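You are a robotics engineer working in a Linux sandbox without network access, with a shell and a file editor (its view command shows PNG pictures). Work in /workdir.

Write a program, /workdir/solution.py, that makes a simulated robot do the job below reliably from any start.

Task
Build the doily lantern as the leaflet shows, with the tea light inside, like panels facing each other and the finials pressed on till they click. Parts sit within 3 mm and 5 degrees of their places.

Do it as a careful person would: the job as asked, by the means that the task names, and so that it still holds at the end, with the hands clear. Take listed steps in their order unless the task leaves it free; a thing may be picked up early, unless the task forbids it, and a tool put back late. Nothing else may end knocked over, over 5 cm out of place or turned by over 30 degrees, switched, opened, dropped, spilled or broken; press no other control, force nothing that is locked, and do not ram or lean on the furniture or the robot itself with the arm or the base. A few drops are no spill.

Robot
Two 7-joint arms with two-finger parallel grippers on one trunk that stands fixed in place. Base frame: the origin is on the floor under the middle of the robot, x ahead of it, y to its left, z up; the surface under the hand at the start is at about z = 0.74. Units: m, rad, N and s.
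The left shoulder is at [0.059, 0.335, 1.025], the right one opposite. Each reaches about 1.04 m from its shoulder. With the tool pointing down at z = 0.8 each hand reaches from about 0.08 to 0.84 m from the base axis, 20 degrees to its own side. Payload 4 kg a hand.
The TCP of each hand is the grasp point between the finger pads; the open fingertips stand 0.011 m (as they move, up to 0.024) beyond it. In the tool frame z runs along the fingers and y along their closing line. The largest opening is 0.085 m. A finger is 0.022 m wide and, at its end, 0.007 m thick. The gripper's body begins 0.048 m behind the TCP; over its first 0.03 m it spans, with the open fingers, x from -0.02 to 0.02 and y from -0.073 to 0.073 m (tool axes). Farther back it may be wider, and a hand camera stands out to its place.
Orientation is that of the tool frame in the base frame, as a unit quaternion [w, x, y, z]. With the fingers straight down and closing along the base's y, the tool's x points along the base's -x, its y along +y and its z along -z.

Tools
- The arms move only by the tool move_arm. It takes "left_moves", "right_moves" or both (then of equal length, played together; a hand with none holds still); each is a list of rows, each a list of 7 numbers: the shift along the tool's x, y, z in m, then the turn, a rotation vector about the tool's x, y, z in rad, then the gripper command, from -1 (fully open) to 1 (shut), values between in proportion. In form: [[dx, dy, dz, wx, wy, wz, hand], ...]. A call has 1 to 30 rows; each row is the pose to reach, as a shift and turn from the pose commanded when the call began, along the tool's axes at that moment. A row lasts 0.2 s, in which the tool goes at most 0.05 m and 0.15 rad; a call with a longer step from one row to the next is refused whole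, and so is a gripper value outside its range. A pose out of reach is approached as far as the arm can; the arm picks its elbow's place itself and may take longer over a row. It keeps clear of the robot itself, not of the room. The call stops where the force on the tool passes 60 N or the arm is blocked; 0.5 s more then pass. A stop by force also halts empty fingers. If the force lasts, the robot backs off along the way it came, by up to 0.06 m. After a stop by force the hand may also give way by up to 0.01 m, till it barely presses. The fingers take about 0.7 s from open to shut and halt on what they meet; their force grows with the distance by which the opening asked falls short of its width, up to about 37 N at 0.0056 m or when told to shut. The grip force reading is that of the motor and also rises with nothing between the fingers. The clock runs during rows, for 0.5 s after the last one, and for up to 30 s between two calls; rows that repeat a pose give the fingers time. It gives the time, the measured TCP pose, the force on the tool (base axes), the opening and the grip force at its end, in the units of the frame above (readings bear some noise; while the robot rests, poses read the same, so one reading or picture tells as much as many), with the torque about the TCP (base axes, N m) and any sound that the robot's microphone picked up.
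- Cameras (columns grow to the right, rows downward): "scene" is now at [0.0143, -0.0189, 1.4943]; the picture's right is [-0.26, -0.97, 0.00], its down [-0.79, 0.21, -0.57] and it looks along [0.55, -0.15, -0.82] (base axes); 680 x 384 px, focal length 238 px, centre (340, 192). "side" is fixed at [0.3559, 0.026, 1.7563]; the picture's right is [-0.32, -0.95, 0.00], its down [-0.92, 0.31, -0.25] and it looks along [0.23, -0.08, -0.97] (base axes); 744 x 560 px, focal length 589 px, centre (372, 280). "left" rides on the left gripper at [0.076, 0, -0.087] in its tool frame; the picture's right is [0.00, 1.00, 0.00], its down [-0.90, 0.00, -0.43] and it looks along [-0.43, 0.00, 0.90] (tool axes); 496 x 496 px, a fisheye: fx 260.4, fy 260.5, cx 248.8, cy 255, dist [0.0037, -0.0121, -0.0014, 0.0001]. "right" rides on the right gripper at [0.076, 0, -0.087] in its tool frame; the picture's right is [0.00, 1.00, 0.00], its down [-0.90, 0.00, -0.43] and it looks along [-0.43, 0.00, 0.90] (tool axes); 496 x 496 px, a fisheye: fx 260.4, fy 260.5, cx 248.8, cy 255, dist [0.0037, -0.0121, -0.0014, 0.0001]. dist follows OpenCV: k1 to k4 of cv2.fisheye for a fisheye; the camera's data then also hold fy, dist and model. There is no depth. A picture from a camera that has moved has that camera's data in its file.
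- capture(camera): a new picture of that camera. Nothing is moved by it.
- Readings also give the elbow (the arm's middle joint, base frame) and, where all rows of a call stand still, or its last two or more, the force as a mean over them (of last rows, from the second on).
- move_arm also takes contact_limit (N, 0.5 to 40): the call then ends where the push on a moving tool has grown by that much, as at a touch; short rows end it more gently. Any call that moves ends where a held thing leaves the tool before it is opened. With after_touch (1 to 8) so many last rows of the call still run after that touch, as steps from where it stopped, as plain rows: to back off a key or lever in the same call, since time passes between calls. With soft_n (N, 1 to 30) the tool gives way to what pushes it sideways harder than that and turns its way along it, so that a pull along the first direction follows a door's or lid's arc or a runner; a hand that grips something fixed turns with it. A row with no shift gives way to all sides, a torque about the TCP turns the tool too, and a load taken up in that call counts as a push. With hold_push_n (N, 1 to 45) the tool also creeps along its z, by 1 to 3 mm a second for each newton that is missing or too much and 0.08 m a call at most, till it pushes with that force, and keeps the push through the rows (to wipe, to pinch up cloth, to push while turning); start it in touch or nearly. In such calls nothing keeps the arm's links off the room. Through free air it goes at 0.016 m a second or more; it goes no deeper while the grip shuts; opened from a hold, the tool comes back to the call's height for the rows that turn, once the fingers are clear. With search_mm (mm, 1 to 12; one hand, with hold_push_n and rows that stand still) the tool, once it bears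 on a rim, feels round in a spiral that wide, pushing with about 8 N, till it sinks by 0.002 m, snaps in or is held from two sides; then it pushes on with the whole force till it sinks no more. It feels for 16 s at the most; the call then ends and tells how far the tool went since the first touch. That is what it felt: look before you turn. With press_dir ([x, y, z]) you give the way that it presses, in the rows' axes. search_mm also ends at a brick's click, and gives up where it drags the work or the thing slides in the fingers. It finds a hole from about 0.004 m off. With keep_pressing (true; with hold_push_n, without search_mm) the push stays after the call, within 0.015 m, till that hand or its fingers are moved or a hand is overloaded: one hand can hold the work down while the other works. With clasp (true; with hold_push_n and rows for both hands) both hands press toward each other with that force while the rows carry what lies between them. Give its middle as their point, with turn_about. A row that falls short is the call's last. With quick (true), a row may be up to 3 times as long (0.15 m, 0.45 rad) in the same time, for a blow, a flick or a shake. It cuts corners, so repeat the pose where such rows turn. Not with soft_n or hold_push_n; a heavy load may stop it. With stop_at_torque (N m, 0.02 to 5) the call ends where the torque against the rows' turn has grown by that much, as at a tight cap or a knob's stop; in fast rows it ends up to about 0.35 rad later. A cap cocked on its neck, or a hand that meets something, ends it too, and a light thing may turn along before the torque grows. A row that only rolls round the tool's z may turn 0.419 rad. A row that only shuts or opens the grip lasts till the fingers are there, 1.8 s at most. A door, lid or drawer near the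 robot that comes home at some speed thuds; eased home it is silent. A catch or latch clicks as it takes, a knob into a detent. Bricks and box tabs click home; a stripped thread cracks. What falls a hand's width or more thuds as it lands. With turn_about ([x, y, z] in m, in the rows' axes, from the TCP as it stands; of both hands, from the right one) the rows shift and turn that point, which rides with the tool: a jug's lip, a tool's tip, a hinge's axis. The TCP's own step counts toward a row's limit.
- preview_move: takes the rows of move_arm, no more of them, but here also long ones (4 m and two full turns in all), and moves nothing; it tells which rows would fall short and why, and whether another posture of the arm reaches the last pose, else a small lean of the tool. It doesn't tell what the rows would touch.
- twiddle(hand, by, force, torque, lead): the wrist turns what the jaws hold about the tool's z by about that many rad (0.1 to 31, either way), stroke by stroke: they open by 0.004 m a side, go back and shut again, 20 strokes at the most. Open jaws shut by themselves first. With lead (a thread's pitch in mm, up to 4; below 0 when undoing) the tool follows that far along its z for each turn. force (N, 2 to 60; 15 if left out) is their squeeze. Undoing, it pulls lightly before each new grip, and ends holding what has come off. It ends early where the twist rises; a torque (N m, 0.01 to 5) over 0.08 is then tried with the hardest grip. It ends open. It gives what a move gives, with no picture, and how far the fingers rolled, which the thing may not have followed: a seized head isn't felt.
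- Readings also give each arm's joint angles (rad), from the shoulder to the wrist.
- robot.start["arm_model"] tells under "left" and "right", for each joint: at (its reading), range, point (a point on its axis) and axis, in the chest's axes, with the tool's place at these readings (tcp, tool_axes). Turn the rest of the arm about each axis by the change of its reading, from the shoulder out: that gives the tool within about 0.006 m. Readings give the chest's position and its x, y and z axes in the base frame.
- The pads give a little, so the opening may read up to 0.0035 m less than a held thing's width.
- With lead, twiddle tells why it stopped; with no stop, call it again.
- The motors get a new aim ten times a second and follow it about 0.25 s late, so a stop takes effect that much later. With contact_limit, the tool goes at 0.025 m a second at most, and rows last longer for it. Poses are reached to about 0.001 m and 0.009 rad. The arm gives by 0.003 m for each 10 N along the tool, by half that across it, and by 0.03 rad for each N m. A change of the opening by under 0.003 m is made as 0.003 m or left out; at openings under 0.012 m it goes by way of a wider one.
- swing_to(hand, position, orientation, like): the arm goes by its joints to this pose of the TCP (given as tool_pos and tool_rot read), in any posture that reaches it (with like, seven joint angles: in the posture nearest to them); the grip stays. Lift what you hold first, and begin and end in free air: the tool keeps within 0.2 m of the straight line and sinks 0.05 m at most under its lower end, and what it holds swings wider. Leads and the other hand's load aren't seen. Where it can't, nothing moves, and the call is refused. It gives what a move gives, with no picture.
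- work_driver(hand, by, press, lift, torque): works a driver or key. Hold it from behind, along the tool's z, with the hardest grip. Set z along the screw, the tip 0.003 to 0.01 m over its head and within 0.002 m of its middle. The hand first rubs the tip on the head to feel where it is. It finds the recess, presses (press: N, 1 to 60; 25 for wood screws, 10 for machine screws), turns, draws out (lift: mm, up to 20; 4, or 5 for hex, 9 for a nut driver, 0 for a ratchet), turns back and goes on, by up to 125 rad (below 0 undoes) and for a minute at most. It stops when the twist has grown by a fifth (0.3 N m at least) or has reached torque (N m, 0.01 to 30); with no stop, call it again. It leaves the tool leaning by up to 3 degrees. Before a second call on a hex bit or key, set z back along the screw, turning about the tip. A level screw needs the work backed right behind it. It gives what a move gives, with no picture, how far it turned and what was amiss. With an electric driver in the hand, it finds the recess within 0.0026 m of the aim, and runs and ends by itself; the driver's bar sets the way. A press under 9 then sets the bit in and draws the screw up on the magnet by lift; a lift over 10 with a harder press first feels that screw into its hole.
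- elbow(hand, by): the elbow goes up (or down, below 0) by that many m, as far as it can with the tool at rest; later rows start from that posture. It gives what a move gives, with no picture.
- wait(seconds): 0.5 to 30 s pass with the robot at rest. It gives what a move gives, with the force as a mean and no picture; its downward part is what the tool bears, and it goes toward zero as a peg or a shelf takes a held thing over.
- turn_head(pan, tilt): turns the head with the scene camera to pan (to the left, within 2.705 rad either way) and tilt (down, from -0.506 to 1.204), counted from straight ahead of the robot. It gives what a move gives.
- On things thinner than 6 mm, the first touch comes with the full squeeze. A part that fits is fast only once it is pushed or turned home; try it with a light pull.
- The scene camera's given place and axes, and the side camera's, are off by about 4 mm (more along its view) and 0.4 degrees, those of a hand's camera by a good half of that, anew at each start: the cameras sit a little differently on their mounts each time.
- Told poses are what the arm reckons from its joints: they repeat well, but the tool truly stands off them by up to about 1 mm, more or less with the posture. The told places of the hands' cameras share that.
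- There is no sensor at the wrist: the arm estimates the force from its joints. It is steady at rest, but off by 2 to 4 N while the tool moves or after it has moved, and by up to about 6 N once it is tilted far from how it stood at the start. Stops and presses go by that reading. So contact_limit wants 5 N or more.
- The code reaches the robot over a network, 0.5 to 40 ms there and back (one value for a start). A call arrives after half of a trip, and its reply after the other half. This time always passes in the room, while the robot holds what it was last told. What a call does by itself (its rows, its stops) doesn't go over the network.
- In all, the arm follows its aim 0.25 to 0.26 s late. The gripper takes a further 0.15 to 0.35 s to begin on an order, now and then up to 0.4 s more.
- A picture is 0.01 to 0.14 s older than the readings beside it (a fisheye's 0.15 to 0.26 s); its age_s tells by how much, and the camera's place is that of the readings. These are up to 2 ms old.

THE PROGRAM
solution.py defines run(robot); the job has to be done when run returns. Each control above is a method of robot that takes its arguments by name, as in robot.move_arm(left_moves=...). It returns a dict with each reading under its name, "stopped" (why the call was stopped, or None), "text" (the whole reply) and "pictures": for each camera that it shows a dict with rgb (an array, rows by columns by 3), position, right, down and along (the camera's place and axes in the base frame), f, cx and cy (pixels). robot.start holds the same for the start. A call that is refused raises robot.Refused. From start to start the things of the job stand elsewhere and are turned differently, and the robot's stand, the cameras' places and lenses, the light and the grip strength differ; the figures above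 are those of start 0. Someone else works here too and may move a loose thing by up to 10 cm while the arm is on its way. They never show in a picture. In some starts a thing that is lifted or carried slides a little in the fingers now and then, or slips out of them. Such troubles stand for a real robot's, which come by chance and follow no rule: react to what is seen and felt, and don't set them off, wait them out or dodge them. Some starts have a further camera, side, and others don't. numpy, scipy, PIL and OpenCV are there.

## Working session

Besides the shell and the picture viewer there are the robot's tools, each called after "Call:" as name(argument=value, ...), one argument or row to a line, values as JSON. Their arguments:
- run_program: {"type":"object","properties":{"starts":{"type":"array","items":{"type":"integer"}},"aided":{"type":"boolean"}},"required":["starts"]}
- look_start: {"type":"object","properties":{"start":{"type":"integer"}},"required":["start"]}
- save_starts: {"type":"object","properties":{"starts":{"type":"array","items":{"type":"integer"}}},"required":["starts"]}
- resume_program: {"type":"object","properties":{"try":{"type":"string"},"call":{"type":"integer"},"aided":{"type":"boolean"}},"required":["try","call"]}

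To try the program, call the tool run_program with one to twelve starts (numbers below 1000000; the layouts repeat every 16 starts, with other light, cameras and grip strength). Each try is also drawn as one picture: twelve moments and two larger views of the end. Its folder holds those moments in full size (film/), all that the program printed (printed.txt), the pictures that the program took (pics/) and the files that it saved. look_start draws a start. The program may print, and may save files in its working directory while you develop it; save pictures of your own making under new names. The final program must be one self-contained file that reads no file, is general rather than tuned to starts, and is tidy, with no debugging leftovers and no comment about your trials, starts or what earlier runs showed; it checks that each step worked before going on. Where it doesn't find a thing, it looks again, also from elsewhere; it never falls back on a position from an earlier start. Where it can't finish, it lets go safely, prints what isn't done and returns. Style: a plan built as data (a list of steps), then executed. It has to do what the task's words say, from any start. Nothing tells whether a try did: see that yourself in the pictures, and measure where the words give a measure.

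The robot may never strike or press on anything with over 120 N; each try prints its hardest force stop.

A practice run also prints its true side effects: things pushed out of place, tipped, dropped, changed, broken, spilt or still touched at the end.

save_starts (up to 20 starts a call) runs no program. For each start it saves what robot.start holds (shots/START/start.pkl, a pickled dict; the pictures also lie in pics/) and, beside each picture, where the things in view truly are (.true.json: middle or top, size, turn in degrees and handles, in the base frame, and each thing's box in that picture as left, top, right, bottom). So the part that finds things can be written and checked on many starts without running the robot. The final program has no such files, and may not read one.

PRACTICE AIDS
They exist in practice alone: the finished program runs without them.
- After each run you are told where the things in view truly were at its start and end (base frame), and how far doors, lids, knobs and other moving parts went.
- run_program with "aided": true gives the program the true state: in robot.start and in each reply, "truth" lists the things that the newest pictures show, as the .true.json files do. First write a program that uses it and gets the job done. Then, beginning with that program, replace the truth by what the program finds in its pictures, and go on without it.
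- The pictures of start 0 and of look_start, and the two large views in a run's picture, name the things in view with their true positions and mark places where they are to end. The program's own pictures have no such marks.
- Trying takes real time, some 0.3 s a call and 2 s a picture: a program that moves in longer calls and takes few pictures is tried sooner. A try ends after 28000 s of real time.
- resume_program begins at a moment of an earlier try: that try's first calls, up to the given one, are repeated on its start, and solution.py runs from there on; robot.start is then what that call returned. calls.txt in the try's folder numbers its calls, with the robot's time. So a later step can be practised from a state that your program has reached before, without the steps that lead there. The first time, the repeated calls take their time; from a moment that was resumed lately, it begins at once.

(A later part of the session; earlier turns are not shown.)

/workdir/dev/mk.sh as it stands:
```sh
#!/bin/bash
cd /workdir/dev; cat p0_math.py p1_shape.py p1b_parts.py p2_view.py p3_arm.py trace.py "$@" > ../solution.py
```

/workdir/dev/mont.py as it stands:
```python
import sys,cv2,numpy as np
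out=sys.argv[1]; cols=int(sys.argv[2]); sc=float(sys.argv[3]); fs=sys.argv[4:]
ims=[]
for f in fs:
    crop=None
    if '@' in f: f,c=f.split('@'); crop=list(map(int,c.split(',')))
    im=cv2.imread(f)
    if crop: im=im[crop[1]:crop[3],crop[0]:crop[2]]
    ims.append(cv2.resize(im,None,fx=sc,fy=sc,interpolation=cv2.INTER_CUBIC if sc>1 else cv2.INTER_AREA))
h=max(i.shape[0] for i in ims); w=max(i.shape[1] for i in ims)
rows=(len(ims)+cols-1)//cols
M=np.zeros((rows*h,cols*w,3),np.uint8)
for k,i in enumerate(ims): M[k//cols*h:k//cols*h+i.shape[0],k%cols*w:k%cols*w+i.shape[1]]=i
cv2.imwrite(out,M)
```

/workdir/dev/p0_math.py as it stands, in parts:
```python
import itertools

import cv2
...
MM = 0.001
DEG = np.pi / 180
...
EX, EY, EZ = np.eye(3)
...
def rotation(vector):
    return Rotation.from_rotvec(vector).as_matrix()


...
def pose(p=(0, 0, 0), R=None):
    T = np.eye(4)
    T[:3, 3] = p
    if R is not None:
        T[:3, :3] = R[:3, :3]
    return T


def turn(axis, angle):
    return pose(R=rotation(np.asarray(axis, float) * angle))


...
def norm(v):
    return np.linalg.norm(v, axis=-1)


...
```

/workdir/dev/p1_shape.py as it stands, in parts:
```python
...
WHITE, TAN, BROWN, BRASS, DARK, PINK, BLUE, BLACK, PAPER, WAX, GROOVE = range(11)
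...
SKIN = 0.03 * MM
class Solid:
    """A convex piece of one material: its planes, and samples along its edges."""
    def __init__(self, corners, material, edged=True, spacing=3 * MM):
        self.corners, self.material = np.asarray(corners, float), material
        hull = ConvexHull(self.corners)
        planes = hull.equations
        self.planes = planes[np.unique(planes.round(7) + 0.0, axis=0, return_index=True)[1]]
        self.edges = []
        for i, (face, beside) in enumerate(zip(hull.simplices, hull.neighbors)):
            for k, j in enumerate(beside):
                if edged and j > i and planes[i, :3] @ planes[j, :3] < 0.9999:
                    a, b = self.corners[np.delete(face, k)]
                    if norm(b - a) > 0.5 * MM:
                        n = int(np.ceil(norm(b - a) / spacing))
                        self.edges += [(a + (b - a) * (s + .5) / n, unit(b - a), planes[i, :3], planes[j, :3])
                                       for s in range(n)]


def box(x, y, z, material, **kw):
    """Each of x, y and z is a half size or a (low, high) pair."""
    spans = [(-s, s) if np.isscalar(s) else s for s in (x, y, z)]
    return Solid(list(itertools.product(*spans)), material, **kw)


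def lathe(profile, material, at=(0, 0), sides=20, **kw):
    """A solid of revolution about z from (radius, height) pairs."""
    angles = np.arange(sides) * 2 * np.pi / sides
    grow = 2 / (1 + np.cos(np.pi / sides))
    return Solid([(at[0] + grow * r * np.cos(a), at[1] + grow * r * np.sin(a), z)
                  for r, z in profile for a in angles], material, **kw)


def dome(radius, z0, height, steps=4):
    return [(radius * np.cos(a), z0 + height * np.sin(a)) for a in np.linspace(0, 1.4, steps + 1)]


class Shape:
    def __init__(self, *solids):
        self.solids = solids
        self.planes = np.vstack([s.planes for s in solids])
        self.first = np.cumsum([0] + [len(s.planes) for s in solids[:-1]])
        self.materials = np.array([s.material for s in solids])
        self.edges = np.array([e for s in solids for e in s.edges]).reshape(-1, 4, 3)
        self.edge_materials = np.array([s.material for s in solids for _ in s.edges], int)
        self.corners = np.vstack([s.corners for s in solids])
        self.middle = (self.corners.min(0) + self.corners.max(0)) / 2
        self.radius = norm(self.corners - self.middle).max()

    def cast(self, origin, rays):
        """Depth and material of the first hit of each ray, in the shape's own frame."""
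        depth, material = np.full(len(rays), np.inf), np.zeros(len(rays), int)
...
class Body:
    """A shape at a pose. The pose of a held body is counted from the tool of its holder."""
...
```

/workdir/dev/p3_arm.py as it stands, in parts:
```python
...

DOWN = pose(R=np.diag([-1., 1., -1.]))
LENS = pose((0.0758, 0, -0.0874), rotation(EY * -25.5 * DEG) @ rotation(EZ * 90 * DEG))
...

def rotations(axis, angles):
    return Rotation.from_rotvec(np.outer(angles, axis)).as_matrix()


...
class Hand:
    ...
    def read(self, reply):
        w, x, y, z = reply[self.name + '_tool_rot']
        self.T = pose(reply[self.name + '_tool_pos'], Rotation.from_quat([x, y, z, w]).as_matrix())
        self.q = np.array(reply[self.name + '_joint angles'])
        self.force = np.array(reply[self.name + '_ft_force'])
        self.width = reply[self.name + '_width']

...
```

View /workdir/start0/pics/000_scene.png

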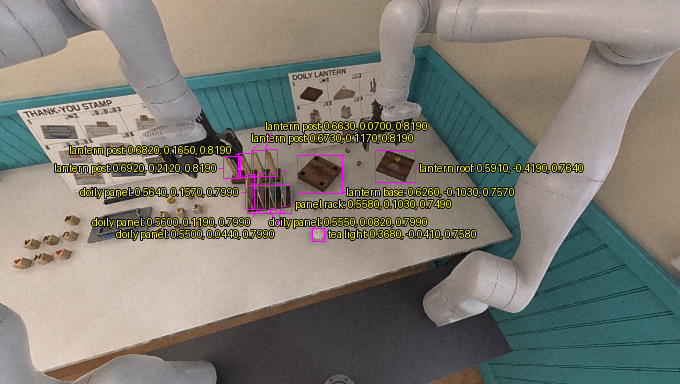

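View /workdir/start0/pics/000_side.png

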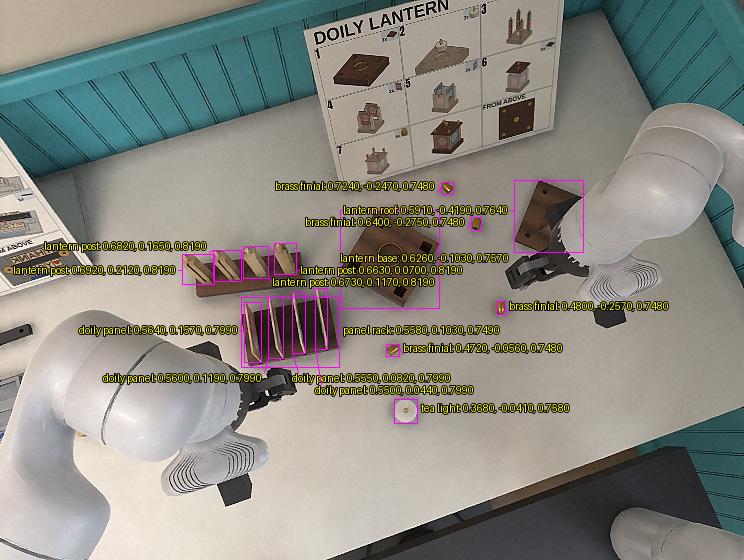

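```bash
cd /workdir; python dev/mont.py /tmp/m.png 4 0.75 runs/005_start0/pics/0{06,14,21,22}_*.png runs/005_start0/pics/0{3,4}*.png | head; ls runs/005_start0/pics/*.png; cat runs/005_start0/trace.txt | cut -c1-220 | head -60
```

```text
runs/005_start0/pics/000_left.png
runs/005_start0/pics/000_right.png
runs/005_start0/pics/000_scene.png
runs/005_start0/pics/000_side.png
runs/005_start0/pics/006_left.png
runs/005_start0/pics/014_left.png
runs/005_start0/pics/021_left.png
runs/005_start0/pics/022_right.png
runs/005_start0/pics/025_right.png
runs/005_start0/pics/028_right.png
runs/005_start0/pics/035_left.png
runs/005_start0/pics/036_right.png
runs/005_start0/pics/042_left.png
runs/005_start0/pics/043_right.png
runs/005_start0/pics/047_left.png
runs/005_start0/pics/048_right.png
runs/005_start0/pics/059_left.png
runs/005_start0/pics/066_left.png
runs/005_start0/pics/067_right.png
runs/005_start0/pics/070_right.png
#1 t=2 R swing   -> p=[399.5, -350.4, 1050.0] F=[-1.2, 0.3, -1.7] w=85.1 g=0.0 
#2 t=4 L swing   -> p=[663.4, 70.3, 997.7] F=[-0.6, -1.2, 0.0] w=85.1 g=0.1 
#3 t=6 L move_ n1 d=[0.0, 0.0, 0.0]  -> p=[663.4, 70.4, 998.0] F=[-0.5, -1.2, -0.1] w=31.7 g=0.1 
#4 t=7 L move_ n3 d=[27.3, 0.0, 75.2]  -> p=[663.1, 70.6, 917.4] F=[-1.4, -3.4, 1.4] w=31.7 g=0.0 
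#5 look left
#6 t=8 L move_ n3 d=[16.5, -0.1, 46.6]  -> p=[663.9, 69.7, 869.3] F=[-2.4, -2.1, -0.7] w=31.7 g=0.0 
#7 t=9 L move_ n1 d=[1.0, 0.7, 1.0]  -> p=[663.2, 71.6, 867.6] F=[-2.6, -0.7, -0.5] w=31.7 g=0.1 
#8 t=10 L move_ n1 d=[-0.6, -1.0, -0.2]  -> p=[663.9, 69.7, 867.7] F=[-2.1, -1.9, 0.5] w=31.7 g=0.0 
#9 t=10 L move_ n1 d=[0.4, 0.7, -0.5]  -> p=[664.0, 70.5, 867.4] F=[-2.3, -2.5, -0.1] w=31.7 g=0.1 
#10 t=11 L move_ n1 d=[0.0, 0.0, 0.0]  -> p=[663.4, 70.7, 868.5] F=[-0.5, -3.4, -0.6] w=17.9 g=36.9 
#11 t=12 L move_ n2 d=[0.0, 0.0, 0.0]  -> p=[663.3, 70.7, 868.4] F=[-0.5, -3.4, -0.6] w=17.9 g=36.5 
#12 look left
#13 t=14 L move_ n3 d=[-10.3, -0.1, -27.7]  -> p=[663.7, 70.9, 897.0] F=[-0.9, -4.1, -1.1] w=17.9 g=36.5 
#14 t=15 L move_ n4 d=[-48.2, -0.3, -132.5]  -> p=[662.7, 70.4, 1038.4] F=[-1.0, -1.8, -4.0] w=17.9 g=36.9 
#15 t=18 L swing   -> p=[480.1, 50.2, 1050.1] F=[0.6, -0.7, -0.2] w=17.9 g=37.5 
#16 t=27 R swing   -> p=[443.6, 18.3, 966.2] F=[-2.5, 1.0, 1.3] w=85.1 g=0.0 
#17 look left
#18 look right
#19 t=42 R swing   -> p=[461.4, -1.4, 952.1] F=[-0.1, 0.7, 1.3] w=85.1 g=0.0 
#20 look right
#21 t=55 R swing   -> p=[415.8, -5.6, 1068.8] F=[-0.7, -1.1, 0.1] w=85.1 g=0.0 
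#22 look right
#23 t=60 R swing   -> p=[399.9, -349.6, 1049.9] F=[-1.5, 0.0, -1.6] w=85.1 g=0.1 
#24 t=76 L swing   -> p=[631.2, -38.7, 990.4] F=[-1.5, -0.6, 0.8] w=17.9 g=36.6 
#25 t=78 L move_ n3 d=[29.5, 0.3, 82.3]  -> p=[631.8, -39.0, 904.1] F=[-0.8, -1.4, -0.2] w=17.9 g=36.8 
#26 t=81 R swing   -> p=[565.3, -95.5, 906.3] F=[-1.9, 1.0, -0.2] w=85.1 g=0.0 
#27 look left
#28 look right
#29 t=82 L move_ n1 d=[5.0, -0.9, 8.7]  -> p=[629.9, -38.4, 893.6] F=[0.7, -0.8, -1.4] w=17.9 g=36.3 
#30 t=82 L move_ n1 d=[0.1, 0.5, -0.2]  -> p=[630.5, -37.7, 893.7] F=[0.0, -0.5, -0.5] w=17.9 g=37.0 
#31 t=85 L move_ n9 d=[11.2, -0.7, 30.9] {'contact_limit': 8} -> p=[630.8, -38.0, 871.4] F=[-0.9, -1.9, 0.0] w=17.9 g=36.9 stopped in row 9 (left hand): the force on the tool changed by as much as was asked; the commande
#32 t=86 L move_ n2 d=[0.0, 0.0, 0.0]  -> p=[630.8, -38.0, 871.4] F=[-0.9, -1.9, -0.3] w=17.9 g=36.7 
#33 look left
#34 look right
#35 t=87 L move_ n1 d=[0.0, 0.0, 0.0]  -> p=[630.4, -38.0, 871.1] F=[-0.3, -1.8, 0.1] w=32.0 g=0.1 
#36 t=88 L move_ n2 d=[0.0, 0.0, 0.0]  -> p=[630.4, -37.9, 871.1] F=[-0.3, -1.8, 0.0] w=32.0 g=0.1 
#37 look left
#38 look right
#39 t=89 L move_ n3 d=[-33.8, -0.1, -94.1]  -> p=[630.4, -37.4, 971.6] F=[-0.5, -0.9, -0.6] w=32.0 g=0.1 
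#40 t=90 R move_ n3 d=[-49.1, -0.1, -87.1]  -> p=[565.2, -96.1, 1007.3] F=[-1.2, -0.6, -0.2] w=85.1 g=0.1 
#41 t=93 R swing   -> p=[399.5, -350.0, 1049.7] F=[-1.4, 0.0, -0.2] w=85.1 g=0.0 
#42 t=109 L swing   -> p=[550.1, 40.4, 984.4] F=[-1.3, -0.6, 0.9] w=32.0 g=0.1 
#43 t=110 L move_ n1 d=[0.0, 0.0, 0.0]  -> p=[550.0, 40.4, 984.4] F=[-1.3, -0.6, 0.9] w=20.0 g=0.1 
#44 t=112 L move_ n7 d=[0.7, -7.6, 129.8]  -> p=[549.4, 41.2, 854.4] F=[-2.1, -2.3, 1.6] w=20.0 g=0.1 
#45 t=113 L move_ n1 d=[0.0, 0.0, 0.0]  -> p=[549.4, 41.2, 854.3] F=[-2.1, -2.3, 1.5] w=2.9 g=31.7 
#46 t=114 L move_ n2 d=[0.0, 0.0, 0.0]  -> p=[549.4, 41.2, 854.3] F=[-2.1, -2.3, 1.5] w=2.9 g=31.6 
#47 look left
#48 t=115 L move_ n4 d=[-0.2, -0.5, -30.1]  -> p=[548.8, 38.6, 884.9] F=[-0.5, -1.7, 0.6] w=2.9 g=31.8 
#49 t=116 L move_ n4 d=[-0.3, 10.5, -139.1]  -> p=[549.8, 41.0, 1024.7] F=[1.7, -2.4, -0.4] w=2.9 g=31.2 
#50 t=118 L swing   -> p=[479.8, 100.0, 1049.9] F=[-0.1, -1.2, 0.1] w=2.9 g=31.9 
#51 t=128 R swing   -> p=[459.6, 44.9, 1011.1] F=[-0.1, 1.2, -0.2] w=85.1 g=0.2 
#52 look left
#53 look right
#54 t=141 R swing   -> p=[425.1, 68.8, 980.5] F=[-1.5, -0.3, 0.9] w=85.1 g=0.1 
#55 look right
#56 t=149 R swing   -> p=[400.0, -350.0, 1049.9] F=[-1.8, 0.6, -1.9] w=85.1 g=0.1 
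#57 t=151 L swing   -> p=[549.6, 40.6, 1024.6] F=[-0.6, -2.6, 0.1] w=2.9 g=31.9 
#58 t=152 L move_ n4 d=[0.6, -10.0, 139.9]  -> p=[549.2, 39.2, 884.2] F=[-0.5, -0.8, 2.0] w=2.9 g=31.8 
#59 t=154 L move_ n6 d=[-0.2, -0.4, 29.8] {'contact_limit': 8} -> p=[548.6, 39.7, 867.7] F=[-1.5, -2.5, 1.8] w=2.9 g=31.6 stopped in row 6 (left hand): the force on the tool changed by as much as was asked; the commanded
#60 t=156 L move_ n1 d=[0.0, 0.0, 0.0]  -> p=[548.6, 39.6, 867.7] F=[-1.5, -2.5, 1.9] w=20.0 g=0.0 
```

```bash
cd /workdir; cat shots/0/pics/000_side.true.json | head -c 2500; python - <<'E'
import json,glob,numpy as np
for s in range(16):
    T={}
    for f in glob.glob(f'shots/{s}/pics/*.true.json'):
        d=json.load(open(f))
        d=d if isinstance(d,list) else d.get('things',d)
        for t in d:
            p=t.get('middle') or t.get('top')
            T[(t['name'],tuple(np.round(p,3)))]=t
    print('---',s)
    for k in sorted(T):
        if any(w in k[0] for w in('base','roof','tea','finial','rack')): print('  ',k[0][-8:],k[1][0],k[1][1],T[k].get('turn'),end=';')
    print()
E
```

```text
{"time_s": 0.0, "things": [{"name": "lantern base", "centre": [0.626, -0.103, 0.757], "size": [0.128, 0.128, 0.035], "yaw": 41.0, "tilt": 0, "foot_top_z": [0.74, 0.775], "box": [340, 210, 439, 308]}, {"name": "lantern post", "centre": [0.692, 0.212, 0.819], "size": [0.018, 0.018, 0.149], "yaw": 79.0, "tilt": 0, "foot_top_z": [0.745, 0.894], "box": [182, 254, 214, 284]}, {"name": "lantern post", "centre": [0.682, 0.165, 0.819], "size": [0.018, 0.018, 0.149], "yaw": 79.0, "tilt": 0, "foot_top_z": [0.745, 0.894], "box": [213, 250, 241, 281]}, {"name": "lantern post", "centre": [0.673, 0.117, 0.819], "size": [0.018, 0.018, 0.149], "yaw": -11.0, "tilt": 0, "foot_top_z": [0.745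, 0.894], "box": [243, 246, 268, 278]}, {"name": "lantern post", "centre": [0.663, 0.07, 0.819], "size": [0.018, 0.018, 0.149], "yaw": -101.0, "tilt": 0, "foot_top_z": [0.745, 0.894], "box": [274, 243, 296, 274]}, {"name": "tea light", "centre": [0.368, -0.041, 0.758], "size": [0.038, 0.038, 0.037], "yaw": 164.0, "tilt": 0, "foot_top_z": [0.74, 0.777], "box": [394, 399, 417, 423]}, {"name": "doily panel", "centre": [0.564, 0.157, 0.799], "size": [0.082, 0.003, 0.109], "yaw": -7.0, "tilt": 4, "foot_top_z": [0.745, 0.854], "box": [244, 302, 261, 362]}, {"name": "doily panel", "centre": [0.555, 0.082, 0.799], "size": [0.082, 0.003, 0.109], "yaw": -7.0, "tilt": 4, "foot_top_z": [0.745, 0.854], "box": [292, 293, 305, 353]}, {"name": "doily panel", "centre": [0.56, 0.119, 0.799], "size": [0.082, 0.003, 0.109], "yaw": -7.0, "tilt": 4, "foot_top_z": [0.745, 0.854], "box": [268, 297, 283, 358]}, {"name": "doily panel", "centre": [0.55, 0.044, 0.799], "size": [0.082, 0.003, 0.109], "yaw": -7.0, "tilt": 4, "foot_top_z": [0.745, 0.854], "box": [315, 288, 327, 349]}, {"name": "lantern roof", "centre": [0.591, -0.419, 0.764], "size": [0.128, 0.128, 0.048], "yaw": -133.0, "tilt": 0, "foot_top_z": [0.74, 0.788], "box": [514, 180, 583, 252]}, {"name": "brass finial", "centre": [0.64, -0.275, 0.748], "size": [0.016, 0.016, 0.022], "yaw": -36.0, "tilt": 90, "foot_top_z": [0.74, 0.756], "box": [471, 217, 481, 230]}, {"name": "brass finial", "centre": [0.48, -0.257, 0.748], "size": [0.016, 0.016, 0.022], "yaw": 160.0, "tilt": 90, "foot_top_z": [0.74, 0.756], "box": [496, 301, 505, 314]}, {"name": "brass finial", "centre": [0.472, -0.056, 0.748], "size": [0.016, 0.016, 0.022], "yaw": -75.0, "tilt": 90, "foot_top_z": [0.74, 0.756], "box": [386, 344, 399, 356]}, {"name": "brass finial", "centre":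 [0.724, -0.247, Traceback (most recent call last):
  File "<stdin>", line 9, in <module>
    return _wrapfunc(a, 'round', decimals=decimals, out=out)
    return _wrapit(obj, method, *args, **kwds)
    result = getattr(arr, method)(*args, **kwds)
TypeError: unsupported operand type(s) for *: 'NoneType' and 'float'
```

```bash
cd /workdir; cat > dev/truth.py <<'E'
import json,glob,numpy as np
def truth(s):
    T={}
    for f in glob.glob(f'/workdir/shots/{s%16}/pics/*.true.json'):
        for t in json.load(open(f))['things']: T[(t['name'],tuple(t['centre']))]=t
    return [T[k] for k in sorted(T)]
if __name__=='__main__':
  for s in range(16):
    print('--',s,end=' ')
    for t in truth(s):
        if any(w in t['name'] for w in('base','roof','tea','finial','rack')): print(t['name'].split()[-1][:4] if 'rack' not in t['name'] else t['name'][:3]+'R','%.3f %.3f %d'%(*t['centre'][:2],t['yaw']),end='; ')
    print()
E
python dev/truth.py; P=runs/005_start0/pics; python dev/mont.py /tmp/m.png 4 0.8 $P/006_left.png $P/014_left.png $P/035_left.png $P/036_right.png $P/047_left.png $P/048_right.png $P/066_left.png $P/067_right.png
```

```text
-- 0 fini 0.472 -0.056 -75; fini 0.480 -0.257 160; fini 0.640 -0.275 -36; fini 0.724 -0.247 25; base 0.626 -0.103 41; roof 0.591 -0.419 -133; panR 0.558 0.103 -97; ligh 0.368 -0.041 164; 
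-- 1 fini 0.468 -0.085 -112; fini 0.503 -0.384 -137; fini 0.687 -0.184 -34; fini 0.771 -0.085 -128; base 0.656 -0.070 -23; roof 0.709 -0.294 18; ligh 0.568 -0.196 -26; 
-- 2 fini 0.491 -0.162 162; fini 0.600 -0.135 59; fini 0.677 -0.100 43; fini 0.698 -0.147 -87; base 0.452 -0.011 -66; roof 0.753 0.014 -91; panR 0.586 0.192 -82; ligh 0.635 -0.244 26; 
-- 3 fini 0.474 0.021 56; fini 0.553 0.002 143; fini 0.561 -0.204 130; fini 0.771 -0.095 56; base 0.655 -0.078 -4; roof 0.740 -0.242 102; panR 0.507 0.148 -103; ligh 0.770 -0.401 168; 
-- 4 fini 0.398 -0.074 127; fini 0.590 -0.202 -83; fini 0.656 -0.201 -171; fini 0.700 -0.232 141; base 0.610 -0.069 58; roof 0.498 -0.325 -5; panR 0.487 0.183 -83; ligh 0.367 0.037 -81; 
-- 5 fini 0.575 -0.080 -142; fini 0.629 -0.131 -140; fini 0.702 -0.082 84; fini 0.721 0.000 133; base 0.385 0.074 -91; roof 0.620 -0.235 173; ligh 0.621 0.091 -5; 
-- 6 fini 0.459 -0.397 -68; fini 0.505 -0.158 58; fini 0.704 -0.138 84; fini 0.709 -0.199 61; base 0.399 -0.071 172; roof 0.655 -0.360 25; panR 0.573 0.058 -93; ligh 0.449 -0.295 141; 
-- 7 fini 0.404 -0.090 -35; fini 0.431 -0.014 173; fini 0.516 -0.034 24; fini 0.748 0.090 35; base 0.618 0.049 93; roof 0.668 -0.201 -89; panR 0.508 0.228 -73; ligh 0.536 -0.114 49; 
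-- 8 fini 0.412 -0.037 86; fini 0.467 -0.060 134; fini 0.479 -0.203 -65; fini 0.686 -0.113 -111; base 0.591 -0.032 -87; roof 0.648 -0.334 -2; panR 0.580 0.195 -79; ligh 0.735 -0.034 8; 
-- 9 fini 0.670 -0.204 16; fini 0.684 -0.022 -47; fini 0.699 -0.110 12; fini 0.716 -0.209 4; base 0.468 -0.173 4; roof 0.603 -0.416 160; ligh 0.775 0.020 -171; 
-- 10 fini 0.521 -0.356 22; fini 0.542 -0.297 -45; fini 0.543 -0.030 122; fini 0.586 -0.141 43; base 0.764 -0.032 176; roof 0.767 -0.227 30; ligh 0.631 -0.202 -56; 
-- 11 fini 0.382 -0.258 108; fini 0.598 -0.173 46; fini 0.620 -0.054 98; fini 0.633 -0.129 104; base 0.411 -0.054 45; roof 0.729 -0.264 63; panR 0.561 0.169 -105; ligh 0.518 -0.328 153; 
-- 12 fini 0.485 -0.255 -175; fini 0.692 -0.157 147; fini 0.717 -0.217 -162; fini 0.730 -0.008 -64; base 0.567 -0.085 -61; roof 0.568 -0.424 -140; panR 0.539 0.160 -59; ligh 0.723 -0.085 -123; 
-- 13 fini 0.405 -0.223 -140; fini 0.460 -0.239 53; fini 0.630 -0.099 146; fini 0.673 -0.371 70; base 0.520 -0.043 179; roof 0.708 -0.211 102; panR 0.499 0.189 -53; ligh 0.495 -0.184 118; 
-- 14 fini 0.547 -0.518 78; fini 0.575 -0.389 -128; fini 0.639 -0.153 -63; fini 0.658 -0.220 -18; base 0.516 -0.161 -31; roof 0.681 -0.396 178; panR 0.544 0.060 -73; ligh 0.694 -0.064 -171; 
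-- 15 fini 0.492 -0.030 -89; fini 0.518 -0.287 -64; fini 0.567 -0.200 7; fini 0.733 -0.085 -178; base 0.601 -0.001 19; roof 0.703 -0.279 -99; panR 0.550 0.273 -58; ligh 0.409 -0.158 -161; 
```

View /tmp/m.png

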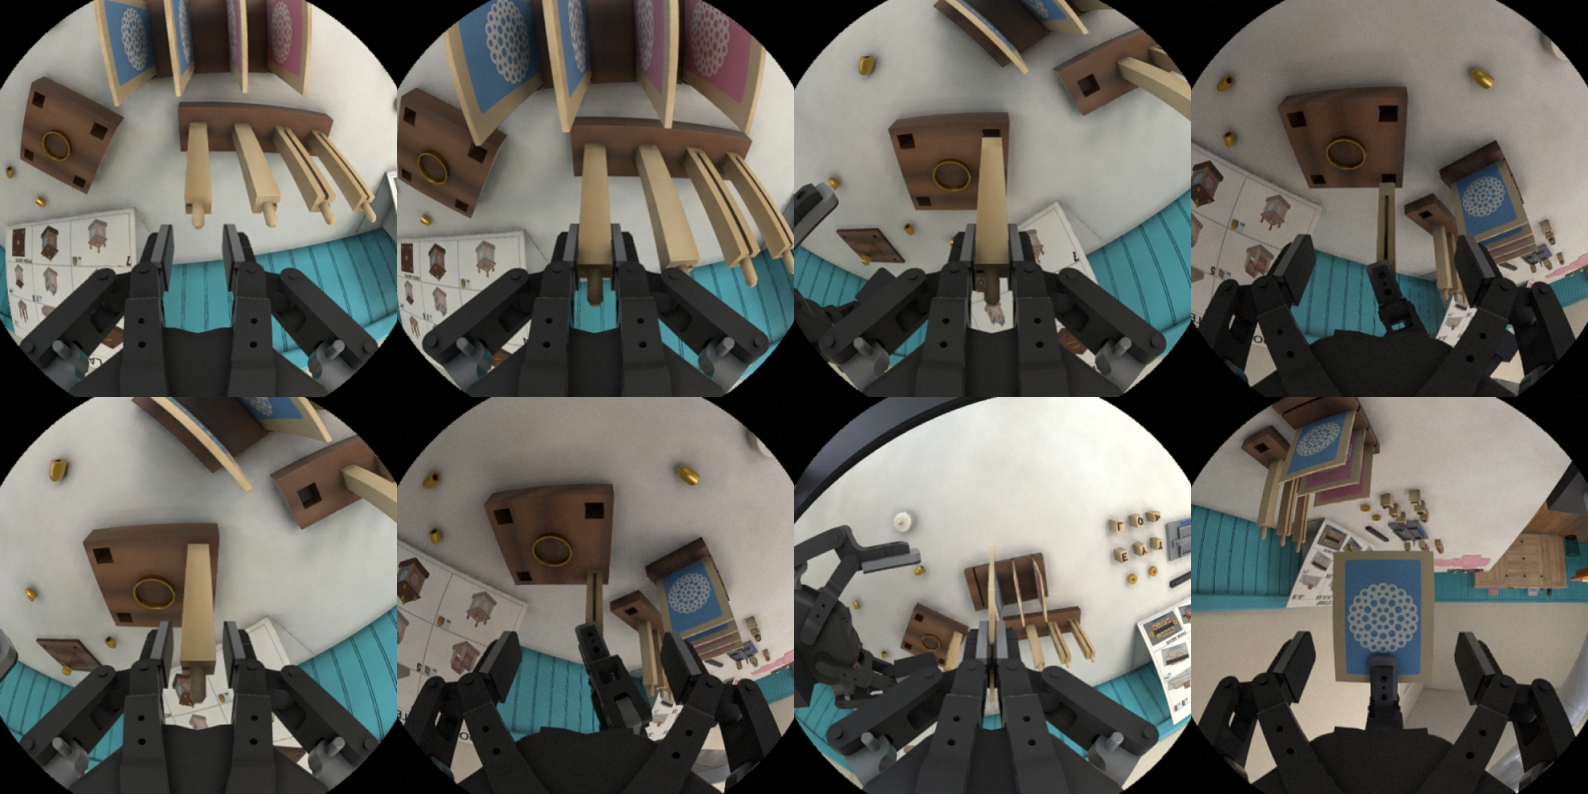

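```bash
cd /workdir; grep -h "stopped" runs/005_start0/trace.txt | cut -c130-700; python - <<'E'
import pickle,numpy as np
for s in range(16):
    d=pickle.load(open(f'shots/{s}/start.pkl','rb'))
    if s==0: print(d['arm_model']['left']['range'],d['arm_model']['right']['range'],list(d.keys()))
    print(s,d['left_tool_pos'],d['right_tool_pos'],d['left_elbow'],d['right_elbow'],d['left_joint angles'][6],d['right_joint angles'][6],list(d['pictures']))
E
```

```text
d in row 9 (left hand): the force on the tool changed by as much as was asked; the commanded pose now lies on the row's line, as far along as the tool got
 in row 6 (left hand): the force on the tool changed by as much as was asked; the commanded pose now lies on the row's line, as far along as the tool got
[[-3.05433, 3.05433], [-2.19911, 2.19911], [-3.05433, 3.05433], [0.03491, 2.53073], [-3.05433, 3.05433], [-2.04204, 2.04204], [-3.05433, 3.05433]] [[-3.05433, 3.05433], [-2.19911, 2.19911], [-3.05433, 3.05433], [0.03491, 2.53073], [-3.05433, 3.05433], [-2.04204, 2.04204], [-3.05433, 3.05433]] ['stopped', 'text', 'time_s', 'left_tool_pos', 'left_tool_rot', 'left_ft_force', 'left_ft_torque', 'left_width', 'left_grasp_force', 'left_joint angles', 'left_elbow', 'right_tool_pos', 'right_tool_rot', 'right_ft_force', 'right_ft_torque', 'right_width', 'right_grasp_force', 'right_joint angles', 'right_elbow', 'chest position', 'chest axes', 'head pan, tilt', 'pictures', 'arm_model']
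0 [0.4311, 0.1597, 1.0798] [0.4731, -0.2689, 1.0118] [0.211, 0.383, 1.414] [0.241, -0.476, 1.3761] 2.368 2.433 ['scene', 'right', 'left', 'side']
1 [0.4709, 0.2712, 1.0497] [0.5252, -0.1368, 1.0096] [0.191, 0.4019, 1.4179] [0.2901, -0.337, 1.3769] 2.724 2.461 ['scene', 'right', 'left', 'side']
2 [0.4802, 0.2553, 1.0148] [0.5293, -0.1239, 1.0271] [0.1981, 0.356, 1.4211] [0.2869, -0.32, 1.379] 2.819 2.482 ['scene', 'right', 'left', 'side']
3 [0.5104, 0.1853, 1.0502] [0.4952, -0.2247, 1.0622] [0.2481, 0.3561, 1.4001] [0.2517, -0.424, 1.3871] 2.587 2.471 ['scene', 'right', 'left', 'side']
4 [0.4993, 0.2144, 1.015] [0.5201, -0.1546, 1.0036] [0.2532, 0.397, 1.3931] [0.277, -0.3411, 1.385] 2.522 2.512 ['scene', 'right', 'left', 'side']
5 [0.4895, 0.3639, 1.0376] [0.3739, -0.0414, 1.0871] [0.198, 0.2709, 1.418] [0.1507, -0.26, 1.4301] -2.812 2.386 ['scene', 'right', 'left', 'side']
6 [0.4506, 0.0914, 1.0787] [0.4805, -0.2536, 1.0422] [0.2099, 0.2919, 1.4161] [0.2439, -0.4591, 1.3812] 2.468 2.443 ['scene', 'right', 'left', 'side']
7 [0.448, 0.3074, 1.0703] [0.4425, -0.1224, 1.0677] [0.1438, 0.3649, 1.4361] [0.2118, -0.3318, 1.4169] 2.974 2.428 ['scene', 'right', 'left', 'side']
8 [0.4219, 0.1805, 1.0752] [0.5001, -0.2135, 1.0258] [0.155, 0.339, 1.4351] [0.2669, -0.421, 1.3802] 2.627 2.431 ['scene', 'right', 'left', 'side']
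9 [0.3283, 0.5531, 1.0757] [0.5449, -0.311, 0.9957] [0.092, 0.354, 1.4439] [0.281, -0.4739, 1.353] -2.419 2.606 ['scene', 'right', 'left', 'side']
10 [0.4928, 0.3268, 0.9957] [0.4366, -0.1439, 1.0576] [0.2209, 0.4592, 1.3922] [0.201, -0.3449, 1.4211] 2.705 2.457 ['scene', 'right', 'left', 'side']
11 [0.5066, 0.1952, 1.0295] [0.5331, -0.2658, 0.9881] [0.2481, 0.363, 1.3999] [0.278, -0.4351, 1.369] 2.587 2.574 ['scene', 'right', 'left', 'side']
12 [0.5135, 0.1788, 1.0137] [0.515, -0.1715, 1.0083] [0.266, 0.3609, 1.391] [0.2738, -0.361, 1.386] 2.527 2.498 ['scene', 'right', 'left', 'side']
13 [0.4648, 0.2824, 1.0523] [0.5041, -0.2026, 0.9969] [0.2049, 0.456, 1.399] [0.2669, -0.394, 1.386] 2.569 2.484 ['scene', 'right', 'left', 'side']
14 [0.4453, 0.1167, 1.0648] [0.4626, -0.286, 1.073] [0.206, 0.317, 1.4191] [0.218, -0.4839, 1.3829] 2.464 2.477 ['scene', 'right', 'left', 'side']
15 [0.4135, 0.201, 1.075] [0.528, -0.1276, 1.0002] [0.1339, 0.335, 1.439] [0.297, -0.332, 1.3727] 2.716 2.443 ['scene', 'right', 'left', 'side']
```

```bash
cd /workdir; python dev/mont.py /tmp/m.png 4 1.15 $(for s in 1 2 3 5 6 7 9 10 11 12 14 15; do echo shots/$s/pics/000_scene.png@170,20,520,280; done)
```

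```text
(no output)
```

View /tmp/m.png

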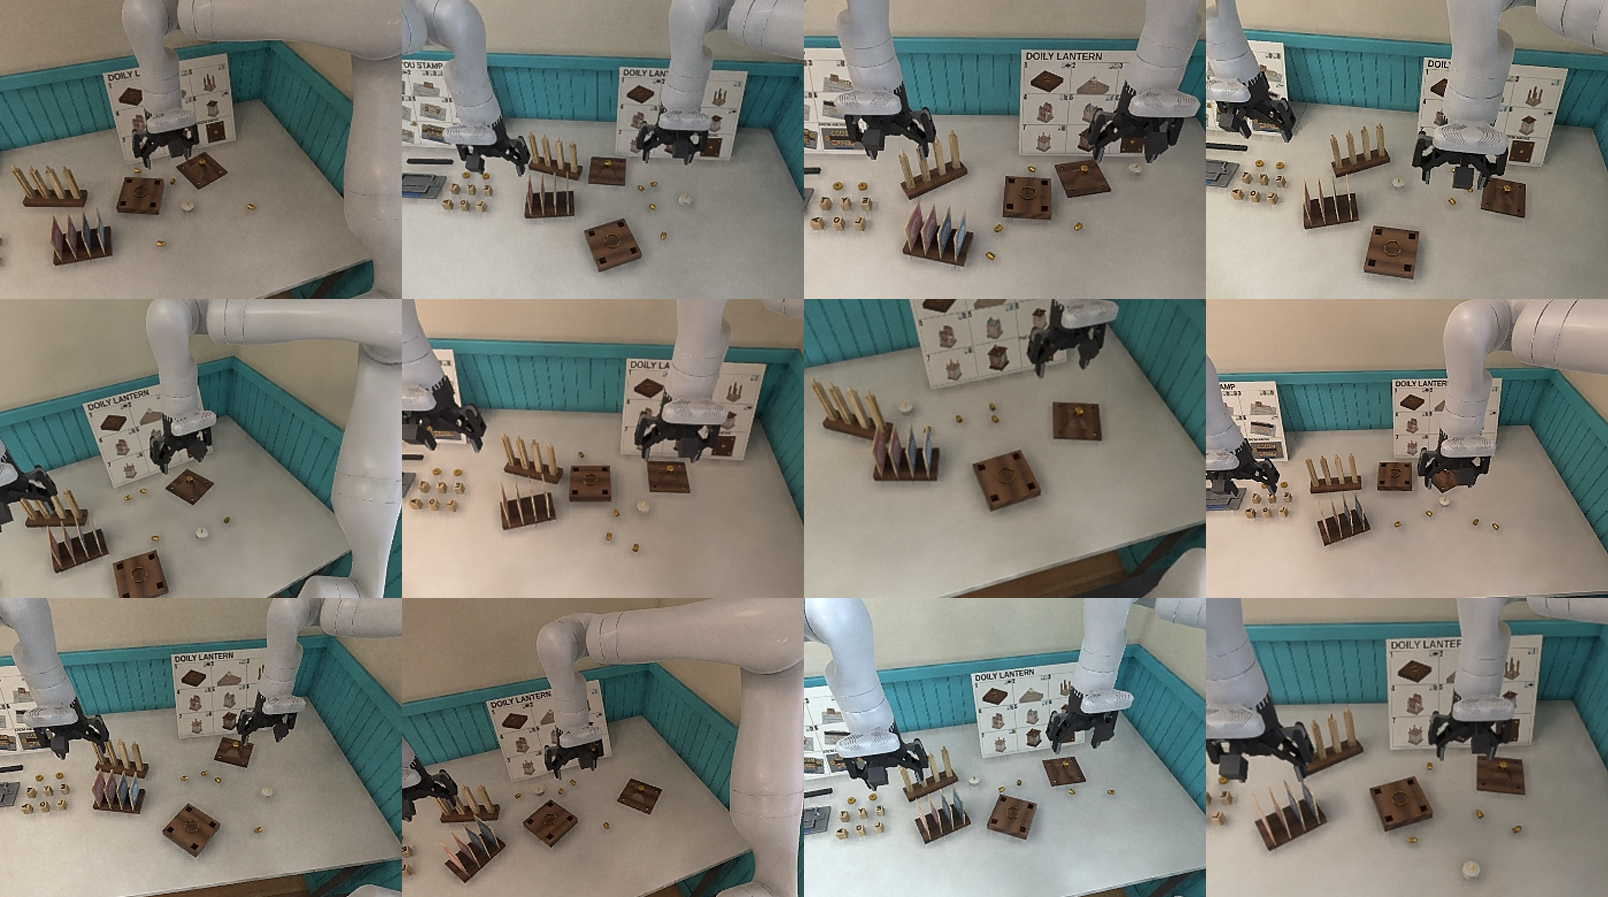

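```bash
cd /workdir/dev; cp p1b_parts.py old_parts.py; cp p3_arm.py old_arm.py
cat > p1b_parts.py <<'E'
# ---------------------------------------------------------------- the kit

CORNERS = [(-1, -1), (1, -1), (1, 1), (-1, 1)]
PITCH = 0.046
DECK = 0.028
POST_LENGTH, PIN_TOP = 0.130, 0.1493
PANEL_HEIGHT = 0.109
RACK_FLOOR = 0.005


def mark(x, y, z, half, material):
    """A square patch on a level face."""
    return box((x - half, x + half), (y - half, y + half), (z, z + SKIN), material)


def panel_shape(paper):
    return Shape(box(.041, .0016, (0, PANEL_HEIGHT), TAN),
                 box(.0305, .0016 + SKIN, (.010, .098), paper, edged=False))


SHAPES = {
    'base': Shape(box(.064, .064, (0, DECK - SKIN), BROWN, edged=False),
                  box(.064, .064, (DECK - SKIN, DECK), BROWN),
                  lathe([(.0218 - SKIN, DECK), (.0218 - SKIN, .0354 - SKIN)], BROWN, sides=28, edged=False),
                  lathe([(.0218, .0354 - SKIN), (.0218, .0354)], BRASS, sides=28),
                  lathe([(.0195, .0354), (.0195, .0354 + SKIN)], BROWN, edged=False),
                  *[mark(a * PITCH, b * PITCH, DECK, .0094, DARK) for a, b in CORNERS]),
    'tea light': Shape(lathe([(.019, 0), (.019, .017)], WAX, sides=32),
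                       lathe([(.002, .017), (.004, .024), (.0005, .037)], BRASS, sides=10)),
    'post': Shape(box(.009, .009, (0, POST_LENGTH), TAN),
                  lathe([(.004, POST_LENGTH)] + dome(.004, PIN_TOP - .004, .004, 3), TAN, sides=12)),
    'pink panel': panel_shape(PINK),
    'blue panel': panel_shape(BLUE),
    'roof': Shape(box(.064, .064, (0, .007), BROWN),
                  Solid([(a * r, b * r, z) for a, b in CORNERS for r, z in ((.030, .007), (.006, .026))], BROWN),
                  lathe([(.0102, .030), (.0102, .043)], BRASS, edged=False),
                  lathe([(.0102 + SKIN, .043)] + dome(.0102 + SKIN, .0433, .0047), BRASS),
                  *[lathe([(.0046, .007), (.0046, .007 + SKIN)], DARK, at=(a * PITCH, b * PITCH), sides=12)
                    for a, b in CORNERS]),
    'finial': Shape(lathe([(.0079, 0)] + dome(.0079, .011, .011), BRASS, spacing=2 * MM),
                    lathe([(.0042, -SKIN), (.0042, 0)], DARK, sides=12)),
    'post rack': Shape(box(.0275, .093, (0, .020), BROWN)),
    'panel rack': Shape(box(.045, .077, (0, .0185), BROWN)),
}


# ---------------------------------------------------------------- the gripper's shape

DOWN = pose(R=np.diag([-1., 1., -1.]))
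LENS = pose((0.0758, 0, -0.0874), rotation(EY * -25.5 * DEG) @ rotation(EZ * 90 * DEG))
OPEN = 0.085
PAD = 0.011
OPEN_PADS = Shape(*[box(.0106, sorted((s * .0425, s * .0496)), (-.0295, .008), BLACK, spacing=1.5 * MM)
                    for s in (1, -1)])


def tool_axes(azimuth, tilt):
    """The tool pointing down and then tilted toward the azimuth; its camera is on the side behind."""
    return turn(EZ, azimuth) @ turn(EY, -tilt) @ DOWN


def tip_length(width):
    """How far the fingertips stand beyond the TCP at an opening."""
    return 0.0240 - 0.0130 * (max(width - 0.010, 0) / 0.075) ** 2.3


def hand_boxes(width):
    """Boxes that hold the gripper and its camera, as low and high corners in the tool frame."""
    tip, y = tip_length(width), width / 2
    finger = [((-PAD, y, tip - .038), (PAD, y + .0075, tip)),
              ((-.012, y, tip - .045), (.012, y + .013, tip - .007)),
              ((-.016, y, tip - .045), (.016, y + .022, tip - .028)),
              ((-.020, y, -.060), (.020, y + .033, tip - .038))]
    other = [((lo[0], -hi[1], lo[2]), (hi[0], -lo[1], hi[2])) for lo, hi in finger]
    wide = .064 + .13 * width
    body = [((-.020, -wide, -.095), (.020, wide, -.048)), ((-.030, -.045, -.100), (.030, .045, -.060)),
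            ((-.040, -.040, -.135), (.040, .040, -.092)), ((-.058, -.020, -.122), (-.033, .020, -.080)),
            ((.060, -.020, -.120), (.100, .020, -.080)), ((.035, -.020, -.128), (.070, .020, -.104)),
            ((.030, -.048, -.162), (.083, .048, -.133))]
    return np.array(finger + other + body)


@functools.lru_cache(None)
def hand_shape(width):
    """What of the gripper can stand in a camera's way."""
    tip, y = tip_length(width) - 0.001, width / 2
    solids = [box(.02, .0375, (-.08, -.048), BLACK, edged=False), box(.04, .04, (-.30, -.135), BLACK, edged=False)]
    for s in (1, -1):
        solids.append(box(.0105, sorted((s * (y + .0005), s * (y + .006))), (tip - .0375, tip - .004), BLACK,
                          edged=False))
        for link in (((.008, y + .006, tip - .006), (.008, y + .011, tip - .009), (.014, y + .002, tip - .038),
                      (.014, y + .022, tip - .034)),
                     ((.02, y + .001, tip - .04), (.015, y + .032, tip - .036), (.02, .005, -.08), (.02, .075, -.08),
                      (.02, y + .04, tip - .05))):
            solids.append(Solid([(a * x, s * b, z) for a in (1, -1) for x, b, z in link], BLACK, edged=False))
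    return Shape(*solids)


def hand_bodies(view):
    return [Body('hand', hand_shape(round(view.widths[name], 3)), np.eye(4), name) for name in view.tools]


E
python - <<'E'
import re
s=open('p0_math.py').read()
s=s.replace("import itertools\n","import functools\nimport itertools\n")
open('p0_math.py','w').write(s)
s=open('p1_shape.py').read()
s=s.replace("""        self.radius = norm(self.corners - self.middle).max()
""","""        self.radius = norm(self.corners - self.middle).max()
        self.boxes = np.array([(s.corners.min(0), s.corners.max(0)) for s in solids])
        self.skin = thinned(np.vstack([s.skin() for s in solids]), 4 * MM)
""")
s=s.replace("""                                       for s in range(n)]

""","""                                       for s in range(n)]

    def skin(self, spacing=5 * MM):
        \"\"\"Points all over the surface.\"\"\"
        points = [self.corners]
        for a, b, c in self.corners[self.faces]:
            u, v = np.meshgrid(*[np.linspace(0, 1, int(norm(p - a) / spacing) + 2) for p in (b, c)])
            points.append(a + np.outer(u[u + v <= 1], b - a) + np.outer(v[u + v <= 1], c - a))
        return np.vstack(points)


def thinned(points, cell):
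    return points[np.unique(np.floor(points / cell), axis=0, return_index=True)[1]]

""",1)
s=s.replace("        planes = hull.equations\n","        planes, self.faces = hull.equations, hull.simplices\n")
open('p1_shape.py','w').write(s)
s=open('p3_arm.py').read()
a=s.index('DOWN = pose'); b=s.index('def rotations')
s=s[:a]+s[b:]
open('p3_arm.py','w').write(s)
E
sed -n 1,45p p1_shape.py; python - <<'E'
import time
t=time.time()
for f in ['p0_math','p1_shape','p1b_parts']: exec(open(f'/workdir/dev/{f}.py').read())
print(time.time()-t,{k:len(s.skin) for k,s in SHAPES.items()})
E
```

```text
# ---------------------------------------------------------------- shapes

WHITE, TAN, BROWN, BRASS, DARK, PINK, BLUE, BLACK, PAPER, WAX, GROOVE = range(11)
COLOURS = np.array([(1, 1, 1), (.92, .78, .56), (.52, .35, .28), (.80, .58, .16), (.14, .10, .08),
                    (.88, .52, .62), (.34, .52, .74), (.2, .2, .2), (.6, .55, .7), (1.1, 1.1, 1.08),
                    (.5, .4, .27)])
SKIN = 0.03 * MM


class Solid:
    """A convex piece of one material: its planes, and samples along its edges."""

    def __init__(self, corners, material, edged=True, spacing=3 * MM):
        self.corners, self.material = np.asarray(corners, float), material
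        hull = ConvexHull(self.corners)
        planes, self.faces = hull.equations, hull.simplices
        self.planes = planes[np.unique(planes.round(7) + 0.0, axis=0, return_index=True)[1]]
        self.edges = []
        for i, (face, beside) in enumerate(zip(hull.simplices, hull.neighbors)):
            for k, j in enumerate(beside):
                if edged and j > i and planes[i, :3] @ planes[j, :3] < 0.9999:
                    a, b = self.corners[np.delete(face, k)]
                    if norm(b - a) > 0.5 * MM:
                        n = int(np.ceil(norm(b - a) / spacing))
                        self.edges += [(a + (b - a) * (s + .5) / n, unit(b - a), planes[i, :3], planes[j, :3])
                                       for s in range(n)]

    def skin(self, spacing=5 * MM):
        """Points all over the surface."""
        points = [self.corners]
        for a, b, c in self.corners[self.faces]:
            u, v = np.meshgrid(*[np.linspace(0, 1, int(norm(p - a) / spacing) + 2) for p in (b, c)])
            points.append(a + np.outer(u[u + v <= 1], b - a) + np.outer(v[u + v <= 1], c - a))
        return np.vstack(points)


def thinned(points, cell):
    return points[np.unique(np.floor(points / cell), axis=0, return_index=True)[1]]


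def box(x, y, z, material, **kw):
    """Each of x, y and z is a half size or a (low, high) pair."""
    spans = [(-s, s) if np.isscalar(s) else s for s in (x, y, z)]
    return Solid(list(itertools.product(*spans)), material, **kw)

0.41277050971984863 {'base': 3579, 'tea light': 297, 'post': 566, 'pink panel': 1106, 'blue panel': 1106, 'roof': 2204, 'finial': 72, 'post rack': 1499, 'panel rack': 1923}
```

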